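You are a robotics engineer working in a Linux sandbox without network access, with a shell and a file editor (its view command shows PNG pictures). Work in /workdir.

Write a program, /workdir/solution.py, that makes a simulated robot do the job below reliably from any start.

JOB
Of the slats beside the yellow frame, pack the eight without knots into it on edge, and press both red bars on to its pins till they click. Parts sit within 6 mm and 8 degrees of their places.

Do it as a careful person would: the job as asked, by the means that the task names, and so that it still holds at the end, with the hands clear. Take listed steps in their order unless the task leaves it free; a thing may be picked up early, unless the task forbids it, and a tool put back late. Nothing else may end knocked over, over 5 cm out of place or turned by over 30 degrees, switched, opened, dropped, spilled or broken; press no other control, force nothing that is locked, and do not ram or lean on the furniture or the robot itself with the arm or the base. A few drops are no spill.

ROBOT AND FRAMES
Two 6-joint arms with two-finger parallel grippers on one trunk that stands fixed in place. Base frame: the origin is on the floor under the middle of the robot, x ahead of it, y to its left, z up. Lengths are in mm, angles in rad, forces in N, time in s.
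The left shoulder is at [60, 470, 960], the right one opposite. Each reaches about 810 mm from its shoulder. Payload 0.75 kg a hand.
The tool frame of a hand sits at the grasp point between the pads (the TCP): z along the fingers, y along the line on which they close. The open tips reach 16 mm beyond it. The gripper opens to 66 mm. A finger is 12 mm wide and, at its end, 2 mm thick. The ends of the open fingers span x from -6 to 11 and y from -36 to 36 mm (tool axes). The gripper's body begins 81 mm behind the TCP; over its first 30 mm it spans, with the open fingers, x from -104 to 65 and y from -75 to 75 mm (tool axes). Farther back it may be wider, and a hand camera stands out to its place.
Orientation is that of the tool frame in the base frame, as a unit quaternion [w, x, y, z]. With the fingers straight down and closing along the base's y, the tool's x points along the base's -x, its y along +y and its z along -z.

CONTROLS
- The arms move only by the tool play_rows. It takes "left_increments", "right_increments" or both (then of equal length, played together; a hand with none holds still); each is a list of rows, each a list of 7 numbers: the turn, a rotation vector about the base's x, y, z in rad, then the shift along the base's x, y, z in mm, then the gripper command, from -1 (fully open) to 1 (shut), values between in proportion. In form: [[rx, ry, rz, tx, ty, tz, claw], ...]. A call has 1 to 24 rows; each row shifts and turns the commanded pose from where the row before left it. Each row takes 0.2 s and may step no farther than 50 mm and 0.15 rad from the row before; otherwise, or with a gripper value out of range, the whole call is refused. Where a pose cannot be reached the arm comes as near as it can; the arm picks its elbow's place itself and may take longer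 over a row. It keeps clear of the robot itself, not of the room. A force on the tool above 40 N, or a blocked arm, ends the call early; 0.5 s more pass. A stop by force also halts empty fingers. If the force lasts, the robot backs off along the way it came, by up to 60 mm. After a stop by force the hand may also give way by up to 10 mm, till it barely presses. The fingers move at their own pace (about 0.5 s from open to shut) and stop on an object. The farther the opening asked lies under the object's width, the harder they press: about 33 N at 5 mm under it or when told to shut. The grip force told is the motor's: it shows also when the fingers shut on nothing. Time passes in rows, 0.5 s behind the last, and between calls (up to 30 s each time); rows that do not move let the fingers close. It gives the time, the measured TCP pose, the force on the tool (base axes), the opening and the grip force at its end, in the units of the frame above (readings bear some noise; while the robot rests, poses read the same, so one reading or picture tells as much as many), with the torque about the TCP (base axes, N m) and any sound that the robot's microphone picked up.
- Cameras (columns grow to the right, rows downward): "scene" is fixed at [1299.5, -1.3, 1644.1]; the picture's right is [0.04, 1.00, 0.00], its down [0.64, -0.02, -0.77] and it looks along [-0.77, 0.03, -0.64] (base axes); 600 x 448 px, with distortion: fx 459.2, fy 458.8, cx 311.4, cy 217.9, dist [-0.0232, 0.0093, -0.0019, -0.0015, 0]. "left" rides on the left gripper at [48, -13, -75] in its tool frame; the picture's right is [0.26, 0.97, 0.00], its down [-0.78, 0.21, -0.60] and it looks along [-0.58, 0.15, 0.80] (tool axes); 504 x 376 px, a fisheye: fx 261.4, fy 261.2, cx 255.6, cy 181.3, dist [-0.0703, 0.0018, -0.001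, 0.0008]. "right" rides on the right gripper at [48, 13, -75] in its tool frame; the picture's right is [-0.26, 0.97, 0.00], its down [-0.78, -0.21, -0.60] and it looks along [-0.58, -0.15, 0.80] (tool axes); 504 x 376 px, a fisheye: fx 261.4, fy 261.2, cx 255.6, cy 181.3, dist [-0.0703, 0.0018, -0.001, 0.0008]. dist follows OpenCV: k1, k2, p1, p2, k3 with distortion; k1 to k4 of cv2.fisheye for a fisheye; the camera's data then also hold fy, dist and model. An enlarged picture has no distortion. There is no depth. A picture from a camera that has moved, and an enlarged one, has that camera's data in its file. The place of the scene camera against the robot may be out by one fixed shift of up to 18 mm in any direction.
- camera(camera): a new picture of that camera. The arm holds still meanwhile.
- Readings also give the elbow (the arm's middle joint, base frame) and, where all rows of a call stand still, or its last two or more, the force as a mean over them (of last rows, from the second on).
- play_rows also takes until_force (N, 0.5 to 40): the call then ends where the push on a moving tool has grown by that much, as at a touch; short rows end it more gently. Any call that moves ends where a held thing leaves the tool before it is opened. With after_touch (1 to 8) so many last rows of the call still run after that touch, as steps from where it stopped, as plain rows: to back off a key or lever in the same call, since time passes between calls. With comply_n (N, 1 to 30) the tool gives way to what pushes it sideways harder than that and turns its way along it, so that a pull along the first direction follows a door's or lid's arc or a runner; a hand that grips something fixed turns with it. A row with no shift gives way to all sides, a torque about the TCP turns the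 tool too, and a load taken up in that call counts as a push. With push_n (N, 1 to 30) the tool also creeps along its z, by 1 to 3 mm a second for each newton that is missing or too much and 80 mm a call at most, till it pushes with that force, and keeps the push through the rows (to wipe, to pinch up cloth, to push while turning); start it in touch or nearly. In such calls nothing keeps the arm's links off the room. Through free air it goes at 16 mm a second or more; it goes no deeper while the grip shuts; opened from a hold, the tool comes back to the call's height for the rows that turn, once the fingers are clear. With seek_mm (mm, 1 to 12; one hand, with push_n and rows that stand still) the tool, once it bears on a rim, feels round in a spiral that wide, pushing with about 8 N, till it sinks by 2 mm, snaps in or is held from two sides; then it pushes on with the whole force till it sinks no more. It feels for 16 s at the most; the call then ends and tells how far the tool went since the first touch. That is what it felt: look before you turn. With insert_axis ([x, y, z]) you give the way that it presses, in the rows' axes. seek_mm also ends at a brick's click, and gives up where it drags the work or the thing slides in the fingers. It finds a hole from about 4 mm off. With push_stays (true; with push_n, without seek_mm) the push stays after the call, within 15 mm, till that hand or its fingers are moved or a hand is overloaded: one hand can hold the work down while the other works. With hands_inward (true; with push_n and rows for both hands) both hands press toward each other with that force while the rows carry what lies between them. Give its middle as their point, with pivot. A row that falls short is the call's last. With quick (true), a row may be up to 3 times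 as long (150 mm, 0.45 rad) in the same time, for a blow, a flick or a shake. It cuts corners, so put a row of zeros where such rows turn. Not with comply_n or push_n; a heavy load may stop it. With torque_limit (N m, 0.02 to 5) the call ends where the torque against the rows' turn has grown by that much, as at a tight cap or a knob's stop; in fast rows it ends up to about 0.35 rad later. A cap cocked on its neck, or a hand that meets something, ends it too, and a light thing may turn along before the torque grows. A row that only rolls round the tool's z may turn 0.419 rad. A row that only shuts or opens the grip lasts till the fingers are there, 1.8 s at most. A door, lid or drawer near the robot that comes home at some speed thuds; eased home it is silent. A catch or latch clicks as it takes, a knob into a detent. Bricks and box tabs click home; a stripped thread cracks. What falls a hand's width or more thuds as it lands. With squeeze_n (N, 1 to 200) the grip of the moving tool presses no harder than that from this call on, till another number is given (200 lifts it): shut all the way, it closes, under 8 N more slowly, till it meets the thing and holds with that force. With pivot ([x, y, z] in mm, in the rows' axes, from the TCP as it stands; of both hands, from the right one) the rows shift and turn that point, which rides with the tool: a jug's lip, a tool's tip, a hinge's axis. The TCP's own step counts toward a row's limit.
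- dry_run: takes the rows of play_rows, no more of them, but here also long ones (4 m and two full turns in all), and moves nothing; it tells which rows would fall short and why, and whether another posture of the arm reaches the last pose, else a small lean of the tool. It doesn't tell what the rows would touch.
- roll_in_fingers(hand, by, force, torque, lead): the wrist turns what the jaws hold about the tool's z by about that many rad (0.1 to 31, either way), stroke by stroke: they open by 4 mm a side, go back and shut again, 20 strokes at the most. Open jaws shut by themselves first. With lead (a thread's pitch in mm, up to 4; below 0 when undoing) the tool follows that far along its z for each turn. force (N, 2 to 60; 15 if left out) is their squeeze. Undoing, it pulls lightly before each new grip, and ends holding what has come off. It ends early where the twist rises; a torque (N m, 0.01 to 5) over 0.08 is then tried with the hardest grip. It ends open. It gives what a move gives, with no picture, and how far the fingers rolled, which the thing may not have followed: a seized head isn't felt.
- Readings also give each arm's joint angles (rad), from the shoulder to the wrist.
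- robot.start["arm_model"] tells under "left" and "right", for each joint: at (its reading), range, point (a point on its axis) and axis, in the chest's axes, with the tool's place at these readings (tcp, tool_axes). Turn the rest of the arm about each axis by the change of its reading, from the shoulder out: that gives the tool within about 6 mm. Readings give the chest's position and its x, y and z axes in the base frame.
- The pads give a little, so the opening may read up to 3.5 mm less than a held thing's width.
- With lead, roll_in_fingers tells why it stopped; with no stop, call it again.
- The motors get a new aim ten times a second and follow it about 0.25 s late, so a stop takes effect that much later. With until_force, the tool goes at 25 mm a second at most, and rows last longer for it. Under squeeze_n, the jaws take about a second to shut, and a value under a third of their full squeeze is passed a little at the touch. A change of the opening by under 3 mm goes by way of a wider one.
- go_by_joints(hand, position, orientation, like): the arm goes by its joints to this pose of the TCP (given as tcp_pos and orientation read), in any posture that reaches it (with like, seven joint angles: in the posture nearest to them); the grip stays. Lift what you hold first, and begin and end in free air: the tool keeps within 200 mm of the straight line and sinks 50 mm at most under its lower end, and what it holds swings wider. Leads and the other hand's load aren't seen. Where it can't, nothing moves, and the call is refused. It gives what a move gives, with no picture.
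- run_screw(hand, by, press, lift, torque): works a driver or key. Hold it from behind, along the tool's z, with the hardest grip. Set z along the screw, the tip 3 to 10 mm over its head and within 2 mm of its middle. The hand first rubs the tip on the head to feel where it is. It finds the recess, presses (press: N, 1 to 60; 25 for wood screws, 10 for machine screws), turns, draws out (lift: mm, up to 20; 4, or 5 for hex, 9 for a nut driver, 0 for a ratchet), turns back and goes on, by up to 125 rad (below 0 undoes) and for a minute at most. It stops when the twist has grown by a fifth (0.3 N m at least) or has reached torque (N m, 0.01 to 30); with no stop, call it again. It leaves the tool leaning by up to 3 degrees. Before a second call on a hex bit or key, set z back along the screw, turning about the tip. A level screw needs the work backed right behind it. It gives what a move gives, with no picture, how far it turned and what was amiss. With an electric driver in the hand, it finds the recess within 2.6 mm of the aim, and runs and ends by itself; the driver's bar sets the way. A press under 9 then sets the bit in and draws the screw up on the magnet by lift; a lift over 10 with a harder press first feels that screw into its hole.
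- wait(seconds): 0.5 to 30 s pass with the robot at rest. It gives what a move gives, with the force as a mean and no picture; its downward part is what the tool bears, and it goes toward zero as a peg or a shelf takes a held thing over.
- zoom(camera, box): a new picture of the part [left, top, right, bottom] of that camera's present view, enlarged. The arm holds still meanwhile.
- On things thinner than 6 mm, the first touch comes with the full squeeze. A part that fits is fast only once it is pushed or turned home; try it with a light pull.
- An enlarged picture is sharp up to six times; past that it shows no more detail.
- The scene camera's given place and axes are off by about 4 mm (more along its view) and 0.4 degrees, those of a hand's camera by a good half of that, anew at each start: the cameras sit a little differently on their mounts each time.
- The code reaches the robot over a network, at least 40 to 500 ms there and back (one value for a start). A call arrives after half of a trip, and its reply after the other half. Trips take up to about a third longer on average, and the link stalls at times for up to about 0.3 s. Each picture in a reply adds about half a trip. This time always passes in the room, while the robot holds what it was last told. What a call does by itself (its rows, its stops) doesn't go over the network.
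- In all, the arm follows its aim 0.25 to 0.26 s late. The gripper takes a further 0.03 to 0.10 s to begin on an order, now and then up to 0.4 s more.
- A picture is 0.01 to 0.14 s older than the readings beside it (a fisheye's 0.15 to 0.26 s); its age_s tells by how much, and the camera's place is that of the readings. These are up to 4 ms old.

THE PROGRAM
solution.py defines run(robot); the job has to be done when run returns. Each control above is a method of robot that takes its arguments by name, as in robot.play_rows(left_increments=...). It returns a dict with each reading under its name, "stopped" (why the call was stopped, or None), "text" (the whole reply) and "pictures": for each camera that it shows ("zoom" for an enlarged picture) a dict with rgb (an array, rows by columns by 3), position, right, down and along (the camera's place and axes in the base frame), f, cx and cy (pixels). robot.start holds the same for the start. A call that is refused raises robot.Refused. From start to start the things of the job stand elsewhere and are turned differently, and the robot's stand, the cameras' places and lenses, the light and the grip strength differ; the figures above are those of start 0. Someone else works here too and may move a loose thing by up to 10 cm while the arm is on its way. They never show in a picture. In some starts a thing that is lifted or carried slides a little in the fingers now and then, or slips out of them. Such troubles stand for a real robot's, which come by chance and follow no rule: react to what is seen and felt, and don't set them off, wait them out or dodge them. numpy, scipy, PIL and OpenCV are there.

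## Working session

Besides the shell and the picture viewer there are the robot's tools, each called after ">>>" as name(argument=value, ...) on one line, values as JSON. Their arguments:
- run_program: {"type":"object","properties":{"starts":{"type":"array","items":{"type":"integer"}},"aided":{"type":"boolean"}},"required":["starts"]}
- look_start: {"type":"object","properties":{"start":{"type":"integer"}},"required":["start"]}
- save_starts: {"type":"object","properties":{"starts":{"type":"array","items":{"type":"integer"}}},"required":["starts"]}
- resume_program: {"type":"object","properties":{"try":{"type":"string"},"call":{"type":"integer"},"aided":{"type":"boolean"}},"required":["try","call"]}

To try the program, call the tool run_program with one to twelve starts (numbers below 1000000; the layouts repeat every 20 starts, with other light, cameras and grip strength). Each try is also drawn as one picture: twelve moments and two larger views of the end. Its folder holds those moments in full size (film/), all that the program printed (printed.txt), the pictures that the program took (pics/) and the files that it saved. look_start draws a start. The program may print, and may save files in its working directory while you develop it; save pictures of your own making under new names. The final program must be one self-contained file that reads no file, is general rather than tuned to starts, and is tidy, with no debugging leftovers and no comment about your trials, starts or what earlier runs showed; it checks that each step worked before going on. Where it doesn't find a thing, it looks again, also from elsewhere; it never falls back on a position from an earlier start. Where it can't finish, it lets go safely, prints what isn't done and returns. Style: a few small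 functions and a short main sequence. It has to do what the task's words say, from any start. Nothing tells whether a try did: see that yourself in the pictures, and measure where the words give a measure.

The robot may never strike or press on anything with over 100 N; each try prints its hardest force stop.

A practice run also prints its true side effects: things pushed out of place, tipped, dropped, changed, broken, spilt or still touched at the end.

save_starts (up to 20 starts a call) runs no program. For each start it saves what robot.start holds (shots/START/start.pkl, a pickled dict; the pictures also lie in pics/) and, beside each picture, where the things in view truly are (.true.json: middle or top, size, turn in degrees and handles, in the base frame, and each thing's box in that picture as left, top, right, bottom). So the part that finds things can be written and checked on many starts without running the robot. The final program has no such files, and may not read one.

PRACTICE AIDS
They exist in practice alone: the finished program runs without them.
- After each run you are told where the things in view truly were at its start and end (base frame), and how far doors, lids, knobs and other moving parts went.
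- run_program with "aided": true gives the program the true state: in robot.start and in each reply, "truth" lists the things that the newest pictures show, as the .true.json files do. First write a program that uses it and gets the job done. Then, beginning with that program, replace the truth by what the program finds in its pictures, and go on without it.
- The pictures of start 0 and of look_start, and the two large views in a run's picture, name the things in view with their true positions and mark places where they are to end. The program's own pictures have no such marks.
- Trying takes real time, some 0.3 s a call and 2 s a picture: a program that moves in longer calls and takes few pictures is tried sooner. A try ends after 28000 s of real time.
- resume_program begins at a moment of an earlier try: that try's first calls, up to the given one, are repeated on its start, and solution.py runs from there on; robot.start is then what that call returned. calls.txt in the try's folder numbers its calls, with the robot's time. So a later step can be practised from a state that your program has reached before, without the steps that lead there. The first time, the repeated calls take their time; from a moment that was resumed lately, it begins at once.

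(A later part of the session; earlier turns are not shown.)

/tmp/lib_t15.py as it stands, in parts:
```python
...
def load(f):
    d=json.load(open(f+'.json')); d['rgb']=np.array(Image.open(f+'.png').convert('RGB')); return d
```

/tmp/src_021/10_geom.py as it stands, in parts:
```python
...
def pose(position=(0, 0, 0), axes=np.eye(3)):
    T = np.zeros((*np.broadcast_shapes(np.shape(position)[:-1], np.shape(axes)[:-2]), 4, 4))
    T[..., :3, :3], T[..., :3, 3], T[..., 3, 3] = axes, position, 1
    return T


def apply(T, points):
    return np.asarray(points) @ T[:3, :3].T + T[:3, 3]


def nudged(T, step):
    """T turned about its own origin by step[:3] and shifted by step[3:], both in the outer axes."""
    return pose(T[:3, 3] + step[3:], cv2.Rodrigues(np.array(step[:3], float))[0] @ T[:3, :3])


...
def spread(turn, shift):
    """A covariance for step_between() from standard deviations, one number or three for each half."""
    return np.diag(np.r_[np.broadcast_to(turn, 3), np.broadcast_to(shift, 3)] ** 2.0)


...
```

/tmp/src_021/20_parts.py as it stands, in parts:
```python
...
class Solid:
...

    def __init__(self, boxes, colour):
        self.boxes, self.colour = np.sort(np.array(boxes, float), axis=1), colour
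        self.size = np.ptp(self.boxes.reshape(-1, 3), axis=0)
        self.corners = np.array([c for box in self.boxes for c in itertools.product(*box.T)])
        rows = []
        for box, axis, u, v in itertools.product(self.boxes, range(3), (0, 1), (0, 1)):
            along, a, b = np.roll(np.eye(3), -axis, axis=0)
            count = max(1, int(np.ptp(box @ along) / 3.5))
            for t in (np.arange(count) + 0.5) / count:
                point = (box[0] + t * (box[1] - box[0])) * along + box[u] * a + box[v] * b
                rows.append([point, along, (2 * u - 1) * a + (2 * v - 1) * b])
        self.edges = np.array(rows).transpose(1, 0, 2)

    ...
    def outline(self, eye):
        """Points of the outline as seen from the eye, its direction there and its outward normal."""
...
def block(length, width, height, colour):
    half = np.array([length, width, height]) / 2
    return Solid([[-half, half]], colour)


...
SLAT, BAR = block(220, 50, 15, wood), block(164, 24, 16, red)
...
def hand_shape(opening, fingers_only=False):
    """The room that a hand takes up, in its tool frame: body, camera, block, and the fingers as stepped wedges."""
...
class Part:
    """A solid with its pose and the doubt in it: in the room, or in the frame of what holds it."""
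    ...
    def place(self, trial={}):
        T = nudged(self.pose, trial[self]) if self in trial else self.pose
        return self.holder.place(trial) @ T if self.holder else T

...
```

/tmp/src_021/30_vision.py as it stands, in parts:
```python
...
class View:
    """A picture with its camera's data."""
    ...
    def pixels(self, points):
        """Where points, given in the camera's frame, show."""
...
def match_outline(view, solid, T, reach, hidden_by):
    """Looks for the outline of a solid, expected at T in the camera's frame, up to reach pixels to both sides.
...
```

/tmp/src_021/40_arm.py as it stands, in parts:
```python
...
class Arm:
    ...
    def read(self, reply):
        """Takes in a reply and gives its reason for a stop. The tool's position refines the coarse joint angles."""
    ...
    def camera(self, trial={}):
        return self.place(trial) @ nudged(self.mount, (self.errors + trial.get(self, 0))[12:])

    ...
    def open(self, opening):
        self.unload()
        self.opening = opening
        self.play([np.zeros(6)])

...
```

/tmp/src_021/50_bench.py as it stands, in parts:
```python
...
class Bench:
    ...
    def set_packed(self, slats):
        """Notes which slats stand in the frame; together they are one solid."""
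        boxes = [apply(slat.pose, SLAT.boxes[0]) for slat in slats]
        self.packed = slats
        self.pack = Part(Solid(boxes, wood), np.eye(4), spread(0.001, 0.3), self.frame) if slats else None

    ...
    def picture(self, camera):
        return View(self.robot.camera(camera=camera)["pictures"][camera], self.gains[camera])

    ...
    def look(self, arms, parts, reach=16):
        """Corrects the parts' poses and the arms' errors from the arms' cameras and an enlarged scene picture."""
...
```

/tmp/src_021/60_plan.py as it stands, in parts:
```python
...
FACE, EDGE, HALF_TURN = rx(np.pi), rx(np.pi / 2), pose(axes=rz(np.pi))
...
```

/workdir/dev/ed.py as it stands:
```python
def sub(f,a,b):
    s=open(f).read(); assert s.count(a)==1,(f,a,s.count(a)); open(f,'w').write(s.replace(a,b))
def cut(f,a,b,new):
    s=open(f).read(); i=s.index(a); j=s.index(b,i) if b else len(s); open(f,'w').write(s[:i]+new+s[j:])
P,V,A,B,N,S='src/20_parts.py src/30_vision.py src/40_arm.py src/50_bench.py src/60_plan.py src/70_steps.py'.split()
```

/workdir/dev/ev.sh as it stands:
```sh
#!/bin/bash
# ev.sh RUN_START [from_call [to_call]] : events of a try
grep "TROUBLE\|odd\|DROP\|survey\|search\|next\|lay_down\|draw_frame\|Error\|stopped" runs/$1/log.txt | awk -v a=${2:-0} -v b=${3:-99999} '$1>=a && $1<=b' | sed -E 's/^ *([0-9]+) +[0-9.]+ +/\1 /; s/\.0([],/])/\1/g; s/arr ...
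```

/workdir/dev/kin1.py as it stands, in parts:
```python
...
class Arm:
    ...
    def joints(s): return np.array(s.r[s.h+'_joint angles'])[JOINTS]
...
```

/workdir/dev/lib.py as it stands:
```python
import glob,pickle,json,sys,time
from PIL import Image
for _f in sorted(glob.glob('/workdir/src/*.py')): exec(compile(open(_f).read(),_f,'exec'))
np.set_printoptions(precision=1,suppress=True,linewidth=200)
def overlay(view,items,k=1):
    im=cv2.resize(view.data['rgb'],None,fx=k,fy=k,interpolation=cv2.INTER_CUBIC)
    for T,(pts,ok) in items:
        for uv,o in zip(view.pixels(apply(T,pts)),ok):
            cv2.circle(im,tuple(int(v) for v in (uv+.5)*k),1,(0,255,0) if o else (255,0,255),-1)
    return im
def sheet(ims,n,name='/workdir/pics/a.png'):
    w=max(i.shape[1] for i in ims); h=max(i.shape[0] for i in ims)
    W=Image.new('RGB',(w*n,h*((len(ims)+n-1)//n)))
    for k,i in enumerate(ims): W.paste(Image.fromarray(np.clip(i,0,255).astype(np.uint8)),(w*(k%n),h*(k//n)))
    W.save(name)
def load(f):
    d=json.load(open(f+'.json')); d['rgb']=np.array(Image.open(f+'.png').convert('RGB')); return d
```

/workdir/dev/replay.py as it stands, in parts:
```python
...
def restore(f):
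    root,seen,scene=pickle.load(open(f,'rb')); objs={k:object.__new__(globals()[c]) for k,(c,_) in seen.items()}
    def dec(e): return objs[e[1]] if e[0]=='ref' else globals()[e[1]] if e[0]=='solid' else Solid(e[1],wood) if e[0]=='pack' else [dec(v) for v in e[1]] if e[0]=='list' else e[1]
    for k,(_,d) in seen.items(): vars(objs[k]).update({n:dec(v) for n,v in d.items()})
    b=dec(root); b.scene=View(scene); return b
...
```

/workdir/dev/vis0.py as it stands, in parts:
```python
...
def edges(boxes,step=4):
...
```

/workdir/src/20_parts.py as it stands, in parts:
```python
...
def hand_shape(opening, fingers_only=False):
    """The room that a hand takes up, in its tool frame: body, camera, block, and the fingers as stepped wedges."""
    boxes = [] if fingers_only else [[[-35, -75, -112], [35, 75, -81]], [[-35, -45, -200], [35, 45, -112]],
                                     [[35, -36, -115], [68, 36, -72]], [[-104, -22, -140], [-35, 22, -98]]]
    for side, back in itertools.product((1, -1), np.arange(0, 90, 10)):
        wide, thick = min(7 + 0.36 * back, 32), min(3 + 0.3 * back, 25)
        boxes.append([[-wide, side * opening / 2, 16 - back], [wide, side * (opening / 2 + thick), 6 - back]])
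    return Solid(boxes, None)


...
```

```bash
cd /workdir && dev/ev.sh 025_start139 | cut -c1-150; grep -n "tuck_in\|in frame\|TROUBLE\|let_go\|== \|close_up\| stand " runs/025_start139/log.txt | awk -F: '{print $2}' | awk '$1>380 && $1<790' | cut -c1-200 | head -70
```

```text
38 survey [8, 2, 2] [514.4 83. 811.8] -0.4
38 next slat [488.3 214.3 819. ] -5 0 
74 == draw_frame_near 0 [-20. 80.] 11
79 look012 draw_frame_near l 351/384 466/600 ends 89/124 cam [ 0.2 -0. 0.1 0.8 -0.1 -1.8] frame[ 0. -0. 0. 0. 0. 0.]
92 look013 draw_frame_near l 364/382 465/560 ends 121/121 cam [ 0. -0.1 10.1 -4.1 7.3 0.6] frame[ -0. 0. -10.1 -10.2 -12.1 -0.2]
145 next slat [583.8 309.6 819. ] -3 0 
224 next slat [487.9 -53.2 819. ] 1 0 
292 next slat [481.3 468.9 818.8] -4 0 
386 next slat [475.2 566.3 818.8] 1 0 
479 next slat [ 484.2 -229.9 819.1] -1 0 
545 next slat [ 498.5 -304.9 819. ] 3 0 
594 TROUBLE pack a slat does not go down into the frame ('l', ([478.7, 199.8, 874.6]))
607 survey [1, 2, 2] [484.3 151.1 811.6] 0.8
607 next slat [510.6 -44.3 930.1] 4 35 held
658 survey [1, 2, 2] [484.4 150.6 811.5] 0.8
658 next slat [ 499.4 -385.1 818.8] 0 0 
708 TROUBLE pack the last slat does not go into the gap ('l', ([475.3, 191.3, 917.4]))
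721 survey [0, 2, 2] [484.3 150.7 811.4] 0.9
721 next slat [518.5 -46. 930.6] 1 37 held
749 TROUBLE pack a slat does not stand on the frame's bed
s202:8 776 survey [1, 2, 2] [484.3 150.5 811.4] 0.9
776 next slat [475.3 200.5 853.4] 1 87 
867 TROUBLE pack a part is not where it was expected
s203:8 894 survey [1, 2, 2] [484.4 150.4 811.4] 0.9
894 next slat [483.7 199.9 852.7] 1 87 
898 TROUBLE pick a part is not where it was expected
s200:6 s70:6 931 survey [1, 2, 2] [484.4 150.4 811.3] 0.9
931 next slat [485.4 126.2 884.1] 1 0 
943 TROUBLE pick the left hand shut to 0 mm, not 50
s129:10 s-1:7 976 survey [2, 2, 2] [484.4 150.4 811.3] 0.9
976 next slat [484.9 127. 888.1] 1 9 
990 TROUBLE pick the left hand shut to 0 mm, not 50
s128:10 s-2:5 1023 survey [1, 2, 2] [484.4 150.4 811.3] 0.9
1023 next slat [485. 126.8 888. ] 1 9 
1039 TROUBLE pick the left hand shut to 0 mm, not 50
 384  857.3 look054 close_up l 104/109 104/110 320/334 363/415 39/39 62/67 ends 71/73 143/144 73/77 cam [ 0.2 -0.4  0.1 -1.2 -1.  -0.3] slat[-0.2  0.1  0.1  0.4 -0.4  0.3] frame[ 0. -0.  0.  0.  0.  0
 384  857.3      in frame [ 1.5 -9.9 40.3] [-0.2  0.1  0.1]
 386  867.1 == pack 4
 386  867.1 == pick 4 left
 403  895.7 == hand_over 4 left right
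 425  946.1 == hand_over 4 right left
 447  996.0 look062 stand l 30/33 123/156 175/186 377/444 40/40 186/196 ends 52/56 117/118 74/76 cam [ 0.6 -0.  -0.8 -0.6 -4.5  1.1] slat[-0.6  0.8 -0.   1.9 -0.1 -3.8] frame[ 0. -0. -0. -0. -0.  0.] 
 447  996.0      in frame [  2.3  18.4 116.6] [-0.4 -0.8  0.5]
 453 1005.6 look063 stand l 32/33 147/157 122/133 345/403 33/33 132/136 ends 50/56 107/108 75/78 cam [ 0.2 -0.   0.2 -0.1  0.2  0.3] slat[-0.1 -0.2 -0.  -0.3 -0.  -0.1] frame[ 0.  0.  0.  0. -0. -0.] 
 453 1005.6      in frame [-0.9 20.6 68. ] [-0.5 -0.  -0.2]
 463 1019.9 look064 stand l 31/32 135/140 92/98 309/361 21/21 120/127 ends 50/55 110/112 66/68 cam [ 0.2  0.   0.2 -0.3  0.   0.2] slat[-0.1 -0.2  0.  -0.  -0.  -0.2] frame[ 0.  0. -0.  0. -0. -0.] pa
 463 1019.9      in frame [-0.1 23.7 40.8] [-0.5 -0.  -0.2]
 468 1029.6 look065 let_go l 121/157 141/145 236/253 308/364 61/63 154/164 ends 70/76 131/133 91/95 cam [ 1.1  0.2 -0.2  0.4 -0.3  1.1] slat[-1.  -0.1 -0.1 -0.2 -0.7  0.4] frame[-0.   0.   0.  -0.  -0
 468 1029.6      in frame [-0.2 23.8 40.4] [-1.  -0.1 -0.1]
 477 1054.3 look066 close_up l 107/108 104/111 294/309 328/375 40/40 84/94 ends 68/74 134/135 61/62 cam [-0.1 -0.5  0.1 -2.3 -1.8 -0.8] slat[0.3 0.1 0.2 1.7 0.2 0.8] frame[-0.  0.  0. -0.  0.  0.] pac
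 477 1054.3      in frame [ 1.6  5.7 40.8] [0.3 0.1 0.2]
 479 1063.9 == pack 5
 479 1063.9 == pick 5 right
 496 1093.7 == hand_over 5 right left
 516 1140.2 look072 stand l 25/31 123/157 102/115 345/405 49/49 221/239 ends 32/56 112/113 102/116 cam [ 0.5 -0.   0.7 -4.5  0.2  0.9] slat[-0.5 -0.7 -0.   3.3 -0.  -0.4] frame[ 0. -0. -0. -0.  0.  0.
 516 1140.2      in frame [  2.8  36.  113.5] [-0.2  0.9  0.6]
 520 1147.6 look073 stand l 33/33 136/144 63/68 310/366 31/32 167/178 ends 51/56 101/103 109/116 cam [0.2 0.1 0.  2.9 0.4 0.3] slat[-0.2  0.   0.1 -2.9 -0.1  0.3] frame[ 0.1  0.  -0.   0.  -0.  -0.1] 
 520 1147.6      in frame [-5.2 36.9 63.2] [-0.3  0.1  0.1]
 529 1163.0 look074 stand l 32/33 140/142 49/52 243/297 21/22 161/173 ends 54/56 105/107 104/109 cam [ 0.2 -0.  -0.   0.4 -0.3  0.4] slat[-0.2  0.  -0.  -0.3 -0.  -0.3] frame[ 0.   0.  -0.   0.  -0.1 
 529 1163.0      in frame [-0.9 38.8 40.8] [-0.6 -0.1  0.1]
 534 1173.7 look075 let_go l 132/158 144/145 185/208 251/304 66/71 177/195 ends 71/76 121/123 120/130 cam [ 1.6  0.  -0.1  1.2  1.   2.1] slat[-1.4 -0.  -0.1 -0.6 -1.2 -0.2] frame[-0.1 -0.   0.  -0.  
 534 1173.7      in frame [-0.6 38.3 39.8] [-1.4 -0.  -0.1]
 543 1198.5 look076 close_up l 107/109 70/108 234/247 282/323 42/42 141/149 ends 47/74 117/118 120/120 cam [-0.  -0.3 -0.2 -1.2 -1.4 -0.3] slat[ 0.4 -0.2  0.1  0.9  0.   0.8] frame[-0.   0.   0.   0. 
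 543 1198.5      in frame [ 0.2 20.5 40.8] [ 0.4 -0.2  0.1]
 545 1209.1 == pack 6
 545 1209.1 == pick 6 right
 561 1239.8 == hand_over 6 right left
 581 1288.0 look082 stand l 30/31 111/156 93/107 314/372 51/51 237/252 ends 36/56 108/109 124/132 cam [ 0.2  0.5 -0.2 -4.5 -1.  -0.1] slat[-0.2  0.2  0.4  4.7  0.1 -0.8] frame[ 0.  -0.  -0.   0.   0.1
 581 1288.0      in frame [  2.8  47.7 114.8] [-0.2  0.2 -0.3]
 586 1296.6 look083 stand l 33/33 106/142 58/63 295/350 31/32 169/178 ends 29/54 98/100 110/114 cam [ 0.3  0.2 -0.1 -1.   0.3  0.5] slat[-0.2  0.1  0.1  1.1 -0.1  0.3] frame[ 0.  0.  0.  0.  0. -0.] p
 586 1296.6      in frame [ 0.3 46.9 63.7] [-0.1  0.1 -0.1]
 594 1308.0 look084 stand l 35/35 122/134 42/44 218/269 18/18 158/169 ends 40/46 96/104 100/103 cam [ 0.5 -0.7  3.9  0.4 -1.1  1.5] slat[-0.4 -3.9 -0.4 -6.4 -0.1 -3.9] frame[ 0.   0.  -0.   0.  -0.1  
 594 1308.0      in frame [-5.4 49.6 47.1] [-1.   3.5  1. ]
 594 1308.0 TROUBLE pack a slat does not go down into the frame ('l', array([478.7, 199.8, 874.6]))
 607 1332.2 == pack 6
 610 1344.9 look085 stand l 31/44 129/155 90/105 315/373 51/53 238/250 ends 47/56 108/109 129/135 cam [ 0.2  0.6 -0.3 -0.6 -1.8  0.2] slat[-0.2  0.3  0.3  1.  -0.2 -1.1] frame[ 0.  -0.   0.  -0.1 -0.4
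 610 1344.9      in frame [  2.5  46.7 113.6] [-0.1 -0.2 -0.4]
 618 1357.6 look086 stand l 31/31 98/143 61/71 300/356 30/31 167/175 ends 29/56 100/102 110/112 cam [-0.   0.   0.  -0.4  0.4  0. ] slat[ 0.  -0.   0.   0.3 -0.   0.3] frame[0.  0.  0.  0.  0.1 0. ] p
 618 1357.6      in frame [ 0.2 44.9 62.2] [-0.3  0.   0. ]
 630 1374.0 look087 stand l 33/45 121/142 46/51 245/300 16/16 157/167 ends 36/56 100/102 101/103 cam [ 0.3 -0.2  1.1 -0.6  0.5  0.5] slat[-0.2 -1.1 -0.1 -1.   0.  -0.3] frame[-0.   0.  -0.  -0.  -0.2 
 630 1374.0      in frame [ 0.2 50.  41.7] [-0.6  0.5  0.5]
 635 1383.7 look088 let_go l 145/158 134/141 67/153 245/300 121/134 180/188 ends 70/77 102/105 121/126 cam [ 1.3  0.  -0.3  1.9  0.6  6.8] slat[-1.3 -0.1  0.1 -1.4  3.8 -0.2] frame[-0.  -0.   0.   0.1
 635 1383.7      in frame [-1.4 54.3 39.8] [-1.3 -0.1  0.1]
 645 1410.6 look089 close_up l 107/108 88/106 180/200 251/304 43/43 68/159 ends 64/73 108/109 60/120 cam [ 0.9 -0.5 -0.1 -1.4 -0.3  1.5] slat[-0.2 -0.   0.1  1.8 -0.1  0.1] frame[-0.  0.  0. -0. -0.  
 645 1410.6      in frame [ 0.5 35.4 40.1] [-0.2 -0.   0.1]
 658 1424.7 == pack 7
 658 1424.7 == pick 7 right
 671 1482.4 == hand_over 7 right left
 693 1534.0 look095 tuck_in l 19/33 132/168 12/36 251/308 51/55 184/285 ends 42/56 104/105 70/158 cam [ 0.1  0.1 -0.2 -3.2  0.7 -0.4] slat[-0.1  0.2  0.1  3.3  0.3  1.1] frame[-0.  -0.   0.  -0.  -0.2
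 693 1534.0      in frame [  5.6  46.8 111.6] [18.9 -0.2  0.2]
 699 1542.4 look096 tuck_in l 19/33 83/166 9/35 296/354 47/47 269/277 ends 35/54 104/105 151/154 cam [ 0.   0.1  0.2 -2.6  0.2 -0. ] slat[-0.  -0.2  0.1  2.   0.   0.3] frame[ 0.   0.  -0.  -0.   0.1 
 699 1542.4      in frame [ 2.4 44.7 99.3] [18.6  0.3 -0.2]
 708 1557.9 look097 tuck_in l 32/47 124/149 34/60 295/352 42/42 242/257 ends 30/50 102/103 135/138 cam [  1.3  -0.    0.7  -5.1 -10.    3. ] slat[-1.2 -0.7 -0.2  5.2 -0.7 -8.4] frame[ 0.  -0.  -0.  -0
 708 1557.9      in frame [ 2.4 43.7 93.3] [7.4 0.4 0.4]
 708 1557.9 TROUBLE pack the last slat does not go into the gap ('l', array([475.3, 191.3, 917.4]))
 721 1581.5 == pack 7
 724 1594.4 look098 tuck_in l 32/42 127/165 18/29 298/354 49/50 246/251 ends 37/56 105/105 133/134 cam [-0.2  0.1 -0.5 -0.7 -0.7 -0.2] slat[ 0.1  0.4  0.1  1.2 -0.1 -0.2] frame[ 0.  -0.  -0.  -0.1 -0.
 724 1594.4      in frame [  2.5  44.7 118.8] [19.1 -0.4  0.1]
 731 1605.1 look099 tuck_in l 30/41 132/162 14/16 296/353 31/32 259/266 ends 33/53 103/104 143/144 cam [ 0.   0.1  0.1 -2.3 -0.2  0.1] slat[-0.  -0.1  0.   1.8 -0.   0.2] frame[ 0. -0. -0.  0. -0. -0.
 731 1605.1      in frame [ 2.5 46.4 97.6] [18.9  0.1 -0.1]
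 741 1621.8 look100 tuck_in l 31/43 103/139 14/15 295/347 29/30 188/197 ends 22/50 100/100 76/78 cam [ 0.2  0.2  0.  -0.5 -0.1  0.2] slat[-0.1 -0.   0.1  0.4  0.   0. ] frame[ 0. -0.  0.  0. -0. -0.] 
 741 1621.8      in frame [ 2.3 50.8 76.8] [9.7 0.2 0.1]
 744 1627.9 look101 tuck_in l 32/44 106/142 46/55 295/346 34/35 194/203 ends 26/56 98/100 85/86 cam [ 0.   0.  -0.2  0.6 -0.4 -0.1] slat[-0.   0.2  0.  -0.4  0.  -0.3] frame[0.  0.  0.  0.  0.1 0.1] p
 744 1627.9      in frame [ 0.5 52.4 70.7] [0.1 0.1 0.3]
 749 1637.9 look102 let_go l 106/116 116/159 64/81 240/295 68/77 179/187 ends 27/73 95/99 117/118 cam [  2.9  -0.1   3.6 -11.6  -3.4   7.8] slat[-2.2  3.6  0.2  0.3 -0.7  5.5] frame[-0.1  0.   0.  -0.
```

```bash
cd /workdir && python - <<'E'
exec(open('dev/lib.py').read())
sheet([np.array(Image.open(f'runs/025_start139/look{n:03d}.jpg')) for n in (83,84,101)],1,'/tmp/a.png')
E
```

```text
(no output)
```

View /tmp/a.png

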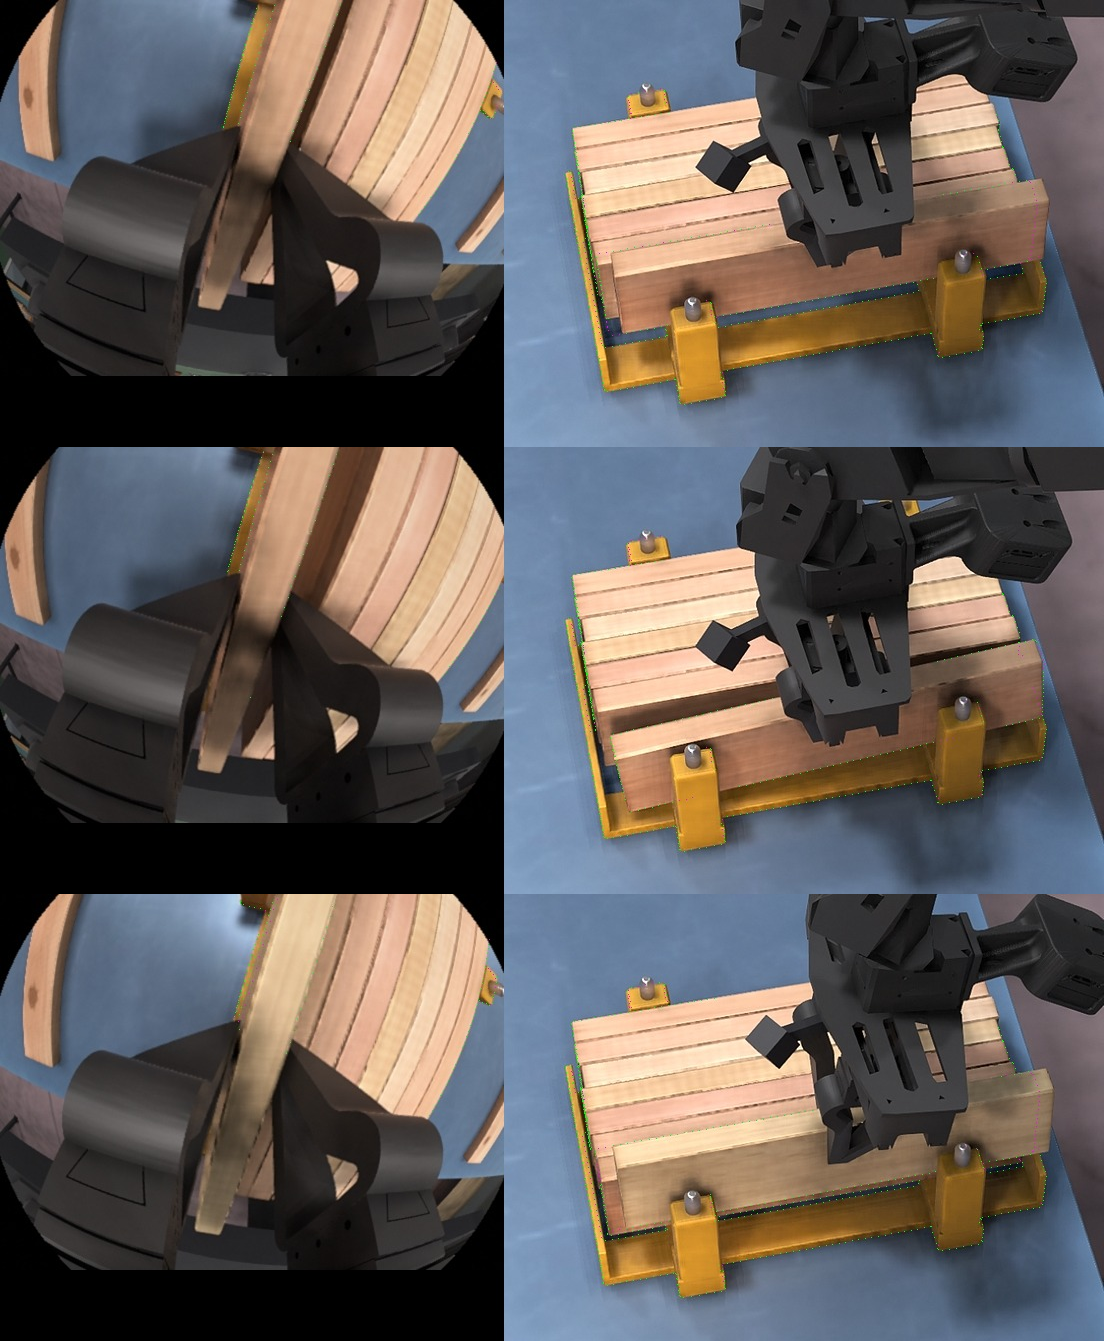

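```bash
cd /workdir && cat > dev/relook.py <<'E'
# rebuilds the looks over the frame (stand, tuck_in) of a dev run offline
exec(open('dev/replay.py').read())
def nums(s): return np.array([float(v) for v in re.findall(r'-?\d+\.?\d*',s)])
def cases(r):
    d=f'runs/{r}'; log=open(d+'/log.txt').read().splitlines(); J=np.loadtxt(d+'/joints.txt')
    pics=sorted((int(os.path.basename(f).split('_')[0]),f[:-4]) for f in glob.glob(d+'/pics/*.png'))
    pics=dict(zip([int(l.split()[0]) for l in open(d+'/calls.txt') if l.split()[-1] in ('camera','zoom')],[f for n,f in pics if n]))
    states=sorted(int(f.split('_')[-1][:-4]) for f in glob.glob(d+'/state_*.pkl')); out=[]; seen={}
    for l,m in zip(log,log[1:]):
        w=l.split()
        if len(w)>4 and w[2].startswith('look') and w[3] in('stand','tuck_in'):
            c=int(w[0]); before=max(s for s in states if s<c); after=[s for s in states if s>c]
            if after: k=seen[before]=seen.get(before,-1)+1; out.append(dict(r=r,name=w[2],who=w[3],k=k,call=c,before=before,after=after[0],rel=nums(m.split('in frame')[1]),hand=pics[c-1],zoom=pics[c],q={s:J[(J[:,0]<c)&(J[:,1]==s)][-1,16:22] for s in(1,-1)}))
    return out
def setup(c):
    b0=restore(f"runs/{c['r']}/state_{c['before']}.pkl"); b=restore(f"runs/{c['r']}/state_{c['after']}.pkl"); b.set_packed(b0.packed); a=b.placer
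    for x in b.arms: x.q=c['q'][x.side]; x.width=66
    a.width=14; rel=nudged(pose(c['rel'][:3],EDGE),np.r_[np.radians(c['rel'][3:]),0,0,0])
    slat=Part(SLAT,inv(a.place())@b.frame.pose@rel,spread([0.01,0.03,0.01],[2,0.5,2]) if c['k']==0 else spread(0.003,0.5),a)
    b.picture=lambda cam:View(load(c['hand']),b.gains[cam]); b.zoom=lambda p:View(load(c['zoom']),b.gains['scene'])
    return b,a,slat
_fit=fit
def fit(*a,**k):
    global last; last=_fit(*a,**k); return last
_bo=borne_out
def borne_out(solid,found,strictly):
    global ends
    if strictly:
        p,e=(np.concatenate(x) for x in zip(*found)); ends=[(int(e[m].sum()),int(m.sum())) for m in (p[:,0]>109,p[:,0]<-109)]
    return _bo(solid,found,strictly)
def trial(c,shifts=(-6,0,6)):
    out=[]
    for d in shifts:
        b,a,slat=setup(c); slat.pose=slat.pose@pose([d,0,0])
        try: b.look([a],[slat,*b.built],16 if c['k']==0 else 6); T=inv(b.frame.pose)@slat.place(); out.append((T[:3,3]-c['rel'][:3],ends))
        except Trouble: out.append((np.full(3,np.nan),ends))
    return out
E
cat > dev/t29.py <<'E'
exec(open('dev/relook.py').read())
C=[c for r in sorted(os.listdir('runs')) if r.startswith('025') for c in cases(r) if c['k']==0]
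cv2.setNumThreads(1)
with mp.get_context('fork').Pool(2) as p: R=p.map(trial,C,1)
bad=0
for c,o in zip(C,R):
    x=np.array([v[0] for v in o])
    if not np.abs(x).max()<1.6: bad+=1; print(c['r'][9:],c['name'],c['who'],x[:,0],np.abs(x[:,1:]).max(0),*[v[1] for v in o])
print(bad,len(C),'worst end share',np.percentile([min((e+3)/(n+3) for e,n in v[1]) for o in R for v in o],[1,5,10,25,50]).round(2).tolist())
E
time python dev/t29.py
```

```text
108 look017 stand [-2.6 -0.3  1.9] [1.1 2.2] [(18, 19), (3, 3)] [(18, 19), (5, 5)] [(18, 19), (7, 7)]
108 look029 stand [-2.4 -0.5  3.8] [0.6 1.1] [(15, 18), (0, 0)] [(17, 18), (0, 0)] [(5, 19), (10, 10)]
108 look039 stand [-1.9 -0.5  2. ] [0.5 1. ] [(17, 19), (0, 1)] [(18, 19), (0, 7)] [(11, 19), (9, 9)]
108 look051 stand [-2.5 -0.7  0.5] [0.7 1.1] [(18, 18), (0, 4)] [(18, 18), (5, 5)] [(17, 18), (6, 6)]
108 look073 stand [-1.4  0.2  4.5] [0.4 0.5] [(18, 18), (0, 1)] [(18, 18), (0, 4)] [(3, 18), (5, 5)]
108 look083 stand [-0.5  0.3  1.9] [0.4 0.7] [(18, 18), (4, 4)] [(18, 18), (4, 4)] [(18, 18), (6, 6)]
108 look093 tuck_in [-0.   1.2  3.7] [0.5 0.8] [(19, 19), (0, 0)] [(19, 19), (0, 0)] [(13, 19), (0, 0)]
121 look014 stand [-6.3  1.4  3.2] [0.2 3. ] [(7, 24), (0, 0)] [(22, 24), (0, 0)] [(22, 23), (0, 0)]
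121 look024 stand [-5.7 -0.1  4.3] [0.1 0.2] [(5, 22), (0, 0)] [(20, 22), (0, 0)] [(14, 22), (0, 0)]
121 look036 stand [-5.9  1.4  3.9] [0.2 0.9] [(4, 22), (0, 0)] [(20, 22), (0, 0)] [(17, 22), (0, 0)]
121 look046 stand [-5.5 -0.3  4.2] [0.1 0.6] [(6, 21), (0, 0)] [(20, 21), (0, 0)] [(13, 21), (0, 0)]
121 look058 stand [-5.  -0.3  4.6] [0.3 0.1] [(15, 21), (0, 0)] [(20, 21), (0, 0)] [(6, 21), (0, 0)]
121 look068 stand [-4.8 -0.6 -0.9] [0.1 0.8] [(16, 20), (0, 0)] [(20, 21), (0, 0)] [(20, 21), (0, 0)]
121 look080 stand [-3.4 -1.1  4.7] [0.1 1.4] [(14, 20), (0, 0)] [(19, 20), (0, 0)] [(7, 20), (0, 0)]
121 look090 tuck_in [-4.4  0.4  4.8] [0.1 1.3] [(5, 20), (0, 0)] [(19, 20), (0, 0)] [(7, 20), (0, 0)]
127 look018 stand [-1.6 -0.5  0.4] [1.1 1.8] [(18, 18), (13, 13)] [(18, 18), (13, 13)] [(17, 18), (13, 13)]
127 look064 stand [-0.4  1.   1.8] [0.3 0.6] [(18, 18), (2, 10)] [(18, 18), (10, 10)] [(18, 18), (10, 10)]
127 look094 tuck_in [1.3 1.5 1.6] [0.8 2. ] [(14, 18), (18, 18)] [(14, 18), (18, 18)] [(18, 18), (18, 18)]
139 look038 stand [-0.4 -0.   3.2] [0.2 0.2] [(33, 36), (18, 20)] [(30, 36), (18, 20)] [(22, 36), (1, 20)]
139 look082 stand [-0.1 -0.1  0. ] [1.8 2.1] [(36, 36), (0, 20)] [(36, 36), (0, 20)] [(36, 36), (0, 20)]
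139 look110 tuck_in [-0.  -0.3 -0.1] [0.4 2.8] [(30, 36), (2, 20)] [(31, 36), (1, 20)] [(30, 36), (1, 20)]
151 look028 stand [-0.   0.1  8. ] [0.3 0.4] [(18, 21), (2, 2)] [(19, 21), (1, 1)] [(9, 21), (0, 2)]
151 look038 stand [-0.1  0.1  8.2] [0.4 0.1] [(18, 21), (0, 0)] [(19, 21), (0, 0)] [(7, 21), (0, 0)]
151 look050 stand [nan nan nan] [nan nan] [(8, 20), (1, 4)] [(8, 20), (0, 2)] [(4, 19), (3, 5)]
151 look060 stand [-0.   0.1  7.6] [0.2 0.2] [(16, 21), (11, 11)] [(16, 21), (0, 0)] [(14, 21), (0, 0)]
151 look082 stand [ 0.1  0.2 10.4] [0.9 1. ] [(19, 21), (7, 8)] [(19, 21), (0, 0)] [(15, 21), (0, 0)]
170 look072 stand [-0.6  0.2  5.9] [0.4 1. ] [(13, 20), (6, 6)] [(14, 20), (0, 0)] [(7, 20), (0, 0)]
173 look016 stand [-6.1 -0.2  5.4] [0.4 1.1] [(28, 32), (0, 0)] [(31, 32), (0, 0)] [(22, 32), (0, 0)]
173 look028 stand [-5.7 -1.3  5.8] [0.1 2.9] [(28, 32), (0, 0)] [(32, 32), (0, 0)] [(20, 32), (0, 0)]
173 look038 stand [-5.8 -0.2  5.9] [0.  1.2] [(29, 32), (0, 0)] [(32, 32), (0, 0)] [(20, 32), (0, 0)]
173 look050 stand [-6.4 -0.6  5.9] [0.1 1.2] [(30, 32), (0, 0)] [(32, 32), (0, 0)] [(20, 32), (0, 0)]
173 look060 stand [-6.3 -0.   5.4] [0.2 0.5] [(27, 32), (0, 0)] [(29, 32), (0, 0)] [(22, 32), (0, 0)]
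173 look072 stand [-5.7 -0.5  5.2] [0.1 1.1] [(26, 32), (0, 0)] [(29, 32), (0, 0)] [(19, 32), (0, 0)]
173 look082 stand [-5.5 -0.1  4.8] [0.  0.1] [(23, 28), (0, 0)] [(26, 28), (0, 0)] [(16, 28), (0, 0)]
173 look092 tuck_in [-1.4  0.1  1.5] [0.3 1.8] [(19, 19), (0, 0)] [(18, 19), (0, 0)] [(16, 19), (0, 0)]
62 look068 stand [-0.4  0.8  2.5] [0.1 0.5] [(17, 19), (0, 4)] [(15, 19), (0, 0)] [(14, 19), (0, 0)]
62 look080 stand [-0.5  0.   3.4] [0.1 0.3] [(14, 19), (9, 10)] [(15, 19), (5, 5)] [(5, 19), (0, 0)]
62 look090 tuck_in [-3.9 -0.1 -0.2] [0.1 0.3] [(12, 23), (0, 0)] [(21, 23), (0, 0)] [(22, 23), (0, 0)]
38 99 worst end share [0.13, 0.3, 0.43, 0.82, 0.93]
real	6m42.110s
user	12m51.121s
sys	0m1.635s
```

```bash
cd /workdir && cat > dev/t30.py <<'E'
exec(open('dev/relook.py').read())
ims=[]
for r,n in ('139','look082'),('173','look038'),('121','look046'),('151','look050'),('108','look073'),('121','look090'):
    c=[c for c in cases('025_start'+r) if c['name']==n][0]; b,a,slat=setup(c); v=b.picture(0); im=v.rgb**0.7*5.2
    C=inv(a.camera())@a.place(); H=hand_shape(14,True); eye=inv(C)[:3,3]; p,_,_=H.outline(eye)
    for u in v.pixels(apply(C,p)).astype(int): cv2.circle(im,tuple(u),1,(0,128,255),-1)
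    T=inv(a.camera())@slat.place(); p,_,_=SLAT.outline(inv(T)[:3,3])
    for u in v.pixels(apply(T,p)).astype(int): cv2.circle(im,tuple(u),0,(0,255,0),-1)
    ims.append(im[:,50:450]); print(eye)
sheet(ims,3,'/tmp/a.png')
E
python dev/t30.py
```

```text
Traceback (most recent call last):
  File "/workdir/dev/t30.py", line 4, in <module>
    c=[c for c in cases('025_start'+r) if c['name']==n][0]; b,a,slat=setup(c); v=b.picture(0); im=v.rgb**0.7*5.2
                                                                                 ~~~~~~~~~^^^
  File "<string>", line 20, in <lambda>
KeyError: 0
```

View /tmp/a.png

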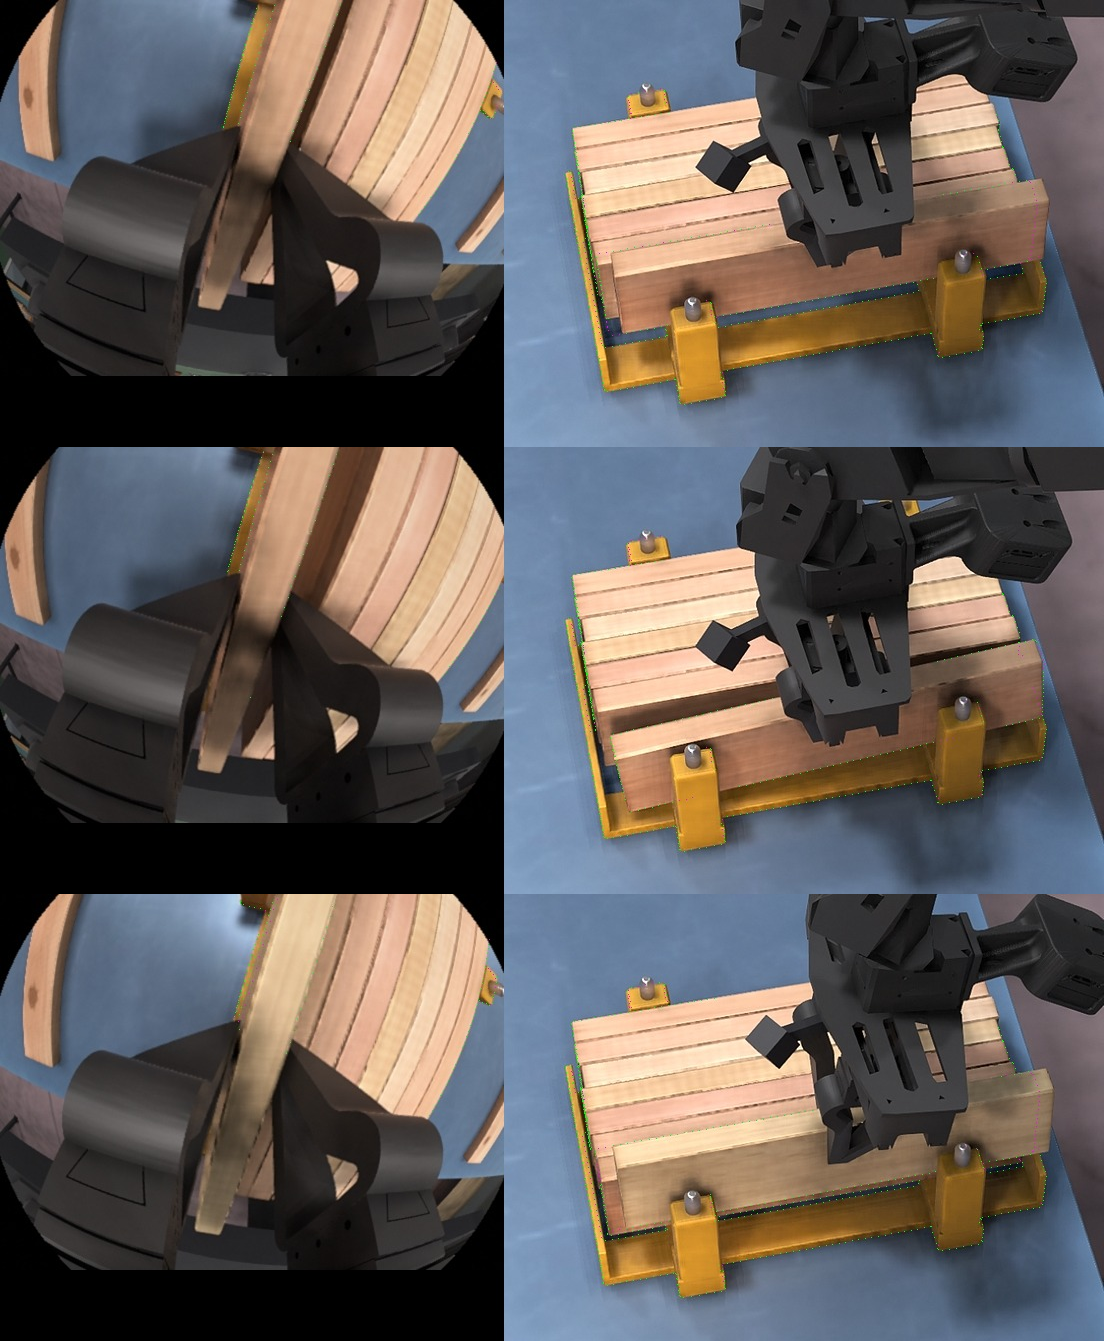

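```bash
cd /workdir && sed -i 's/b.picture(0)/b.picture(a.hand)/' dev/t30.py && python dev/t30.py && cp /tmp/a.png /tmp/b.png
```

```text
[ 52.  -12.1 -75.7]
[ 47.9  12.8 -76. ]
[ 44.5 -12.8 -76.1]
[ 46.7  11.8 -73.1]
[ 45.2 -11.7 -73.8]
[ 44.5 -12.8 -76.3]
```

View /tmp/b.png

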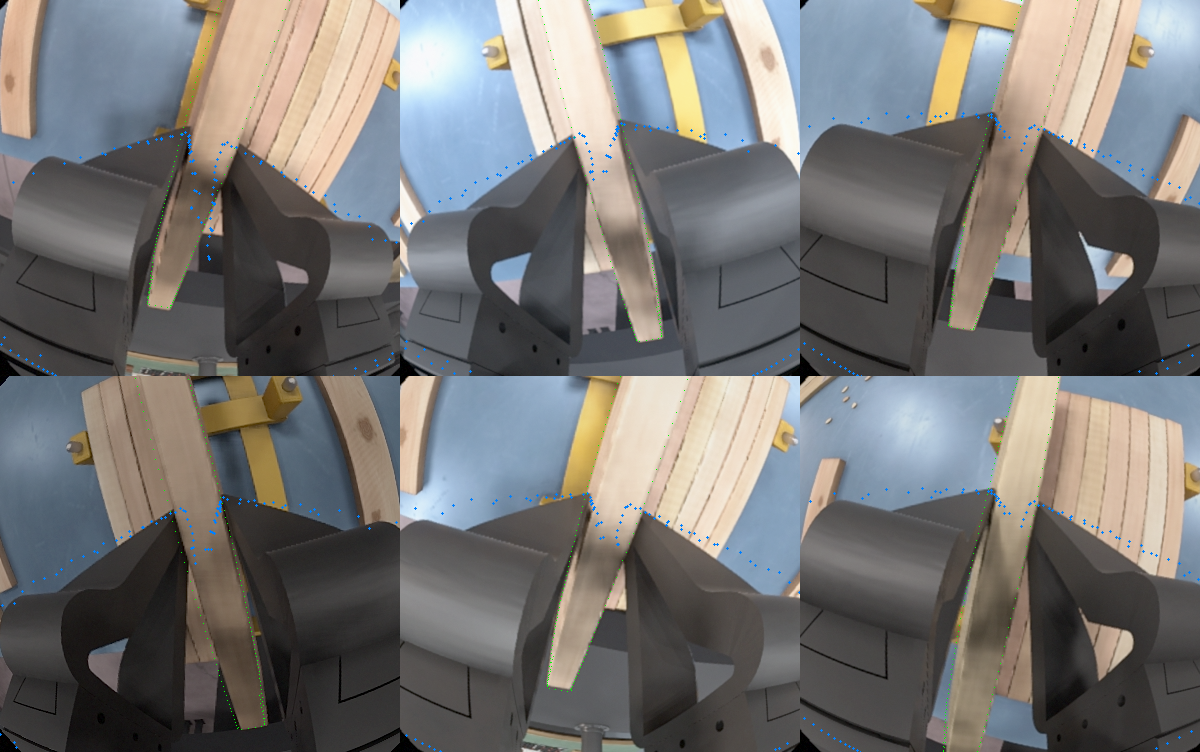

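```bash
cd /workdir && python - <<'E'
exec(open('dev/ed.py').read())
sub(P,'''        wide, thick = min(7 + 0.36 * back, 32), min(3 + 0.3 * back, 25)
        boxes.append([[-wide, side * opening / 2, 16 - back], [wide, side * (opening / 2 + thick), 6 - back]])
''','''        wide, inner, outer = min(7 + 0.36 * back, 32), 0.11 * back, min(3 + 0.3 * back, 25)
        boxes.append([[-wide, side * (opening / 2 + inner), 16 - back], [wide, side * (opening / 2 + outer), 6 - back]])
''')
s=open('dev/t30.py').read().replace("H=hand_shape(14,True); eye=inv(C)[:3,3]; p,_,_=H.outline(eye)","H=hand_shape(14,True); eye=inv(C)[:3,3]; p=H.edges[0][:0]")
s=s.replace("T=inv(a.camera())@slat.place(); p,_,_=SLAT.outline(inv(T)[:3,3])","T=inv(a.camera())@slat.place(); p,_,_=match_outline(v,SLAT,T,6,[(H,inv(slat.pose))])").replace("0,(0,255,0),-1)","1,(0,200,0),-1)").replace("; print(eye)","")
open('dev/t30.py','w').write(s)
E
python dev/t30.py && cp /tmp/a.png /tmp/b.png
```

```text
(no output)
```

View /tmp/b.png

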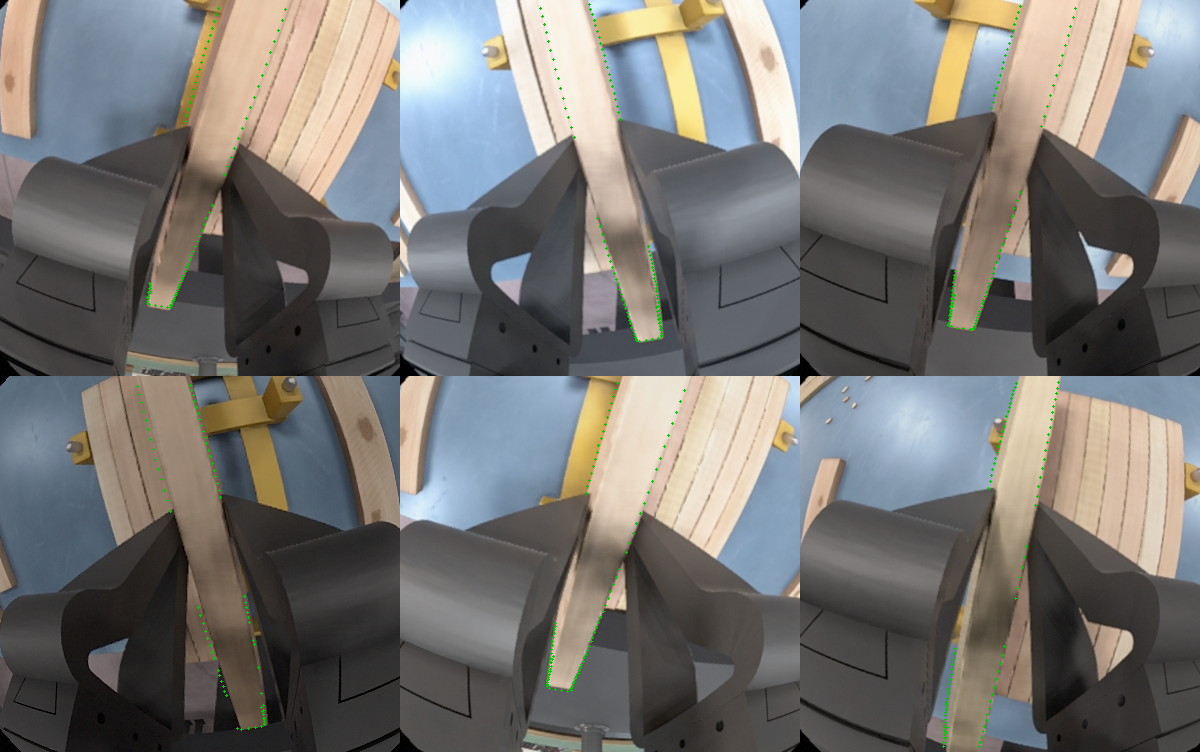

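```bash
cd /workdir && cat > dev/t29.py <<'E'
exec(open('dev/relook.py').read())
runs=sys.argv[1].split(',')
for v in sys.argv[2:]: exec(v)
C=[c for r in sorted(os.listdir('runs')) if r.startswith('025') and (r[9:] in runs or runs==['all']) for c in cases(r) if c['k']==0]
cv2.setNumThreads(1)
with mp.get_context('fork').Pool(2) as p: R=p.map(trial,C,1)
by={}
for c,o in zip(C,R):
    x=np.array([v[0] for v in o]); by.setdefault(c['r'][9:],[]).append(('%.0f'%x[1,0] if np.ptp(x[:,0])<2 else '('+' '.join('%.0f'%v for v in x[:,0])+')'))
for r in by: print(r,*by[r])
print('worst end share',np.percentile([min((e+3)/(n+3) for e,n in v[1]) for o in R for v in o],[1,5,10,25,50]).round(2).tolist())
E
python dev/t29.py 121,173,139,151,108; sed -i 's|count = max(1, int(np.ptp(box @ along) / 3.5))|count = max(dense, int(np.ptp(box @ along) / 3.5))|; s|def __init__(self, boxes, colour):|def __init__(self, boxes, colour, dense=1):|; s|return Solid(\[\[-half, half\]\], colour)|return Solid([[-half, half]], colour, 14)|' src/20_parts.py; python dev/t29.py 121,173,139,151,108
```

```text
108 (-2 -0 2) (-1 1 3) (-1 1 2) (-2 -1 1) -0 1 0 (-5 1 3)
121 (-6 1 2) (-5 -0 4) (-6 2 3) (-6 -0 3) (-4 -0 3) (-2 -0 4) (-3 -1 5) (-4 1 5)
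139 -0 -0 (-0 -0 3) 0 0 0 -0 0 0 0 -0
151 0 0 (-0 0 8) (0 0 nan) (0 0 8) 0 (0 0 10) 0
173 (-6 0 4) (-6 -1 5) (-6 -0 5) (-6 -0 6) (-6 0 5) (-6 -0 5) (-5 -0 4) (-1 0 2)
worst end share [0.24, 0.37, 0.42, 0.59, 0.79]
108 (-1 0 2) (0 2 3) (-1 1 2) -1 -0 1 0 (0 1 2)
121 (-0 1 2) -0 (0 2 2) (-1 -0 1) -0 -0 -1 (-1 1 2)
139 -0 -0 -0 0 0 0 -0 0 0 -0 -0
151 0 0 (-0 0 11) (1 8 9) (0 0 10) 0 (0 0 11) 0
173 (-1 0 2) (-2 -1 2) -0 -1 0 -0 -0 (-1 0 1)
worst end share [0.28, 0.41, 0.5, 0.71, 0.93]
```

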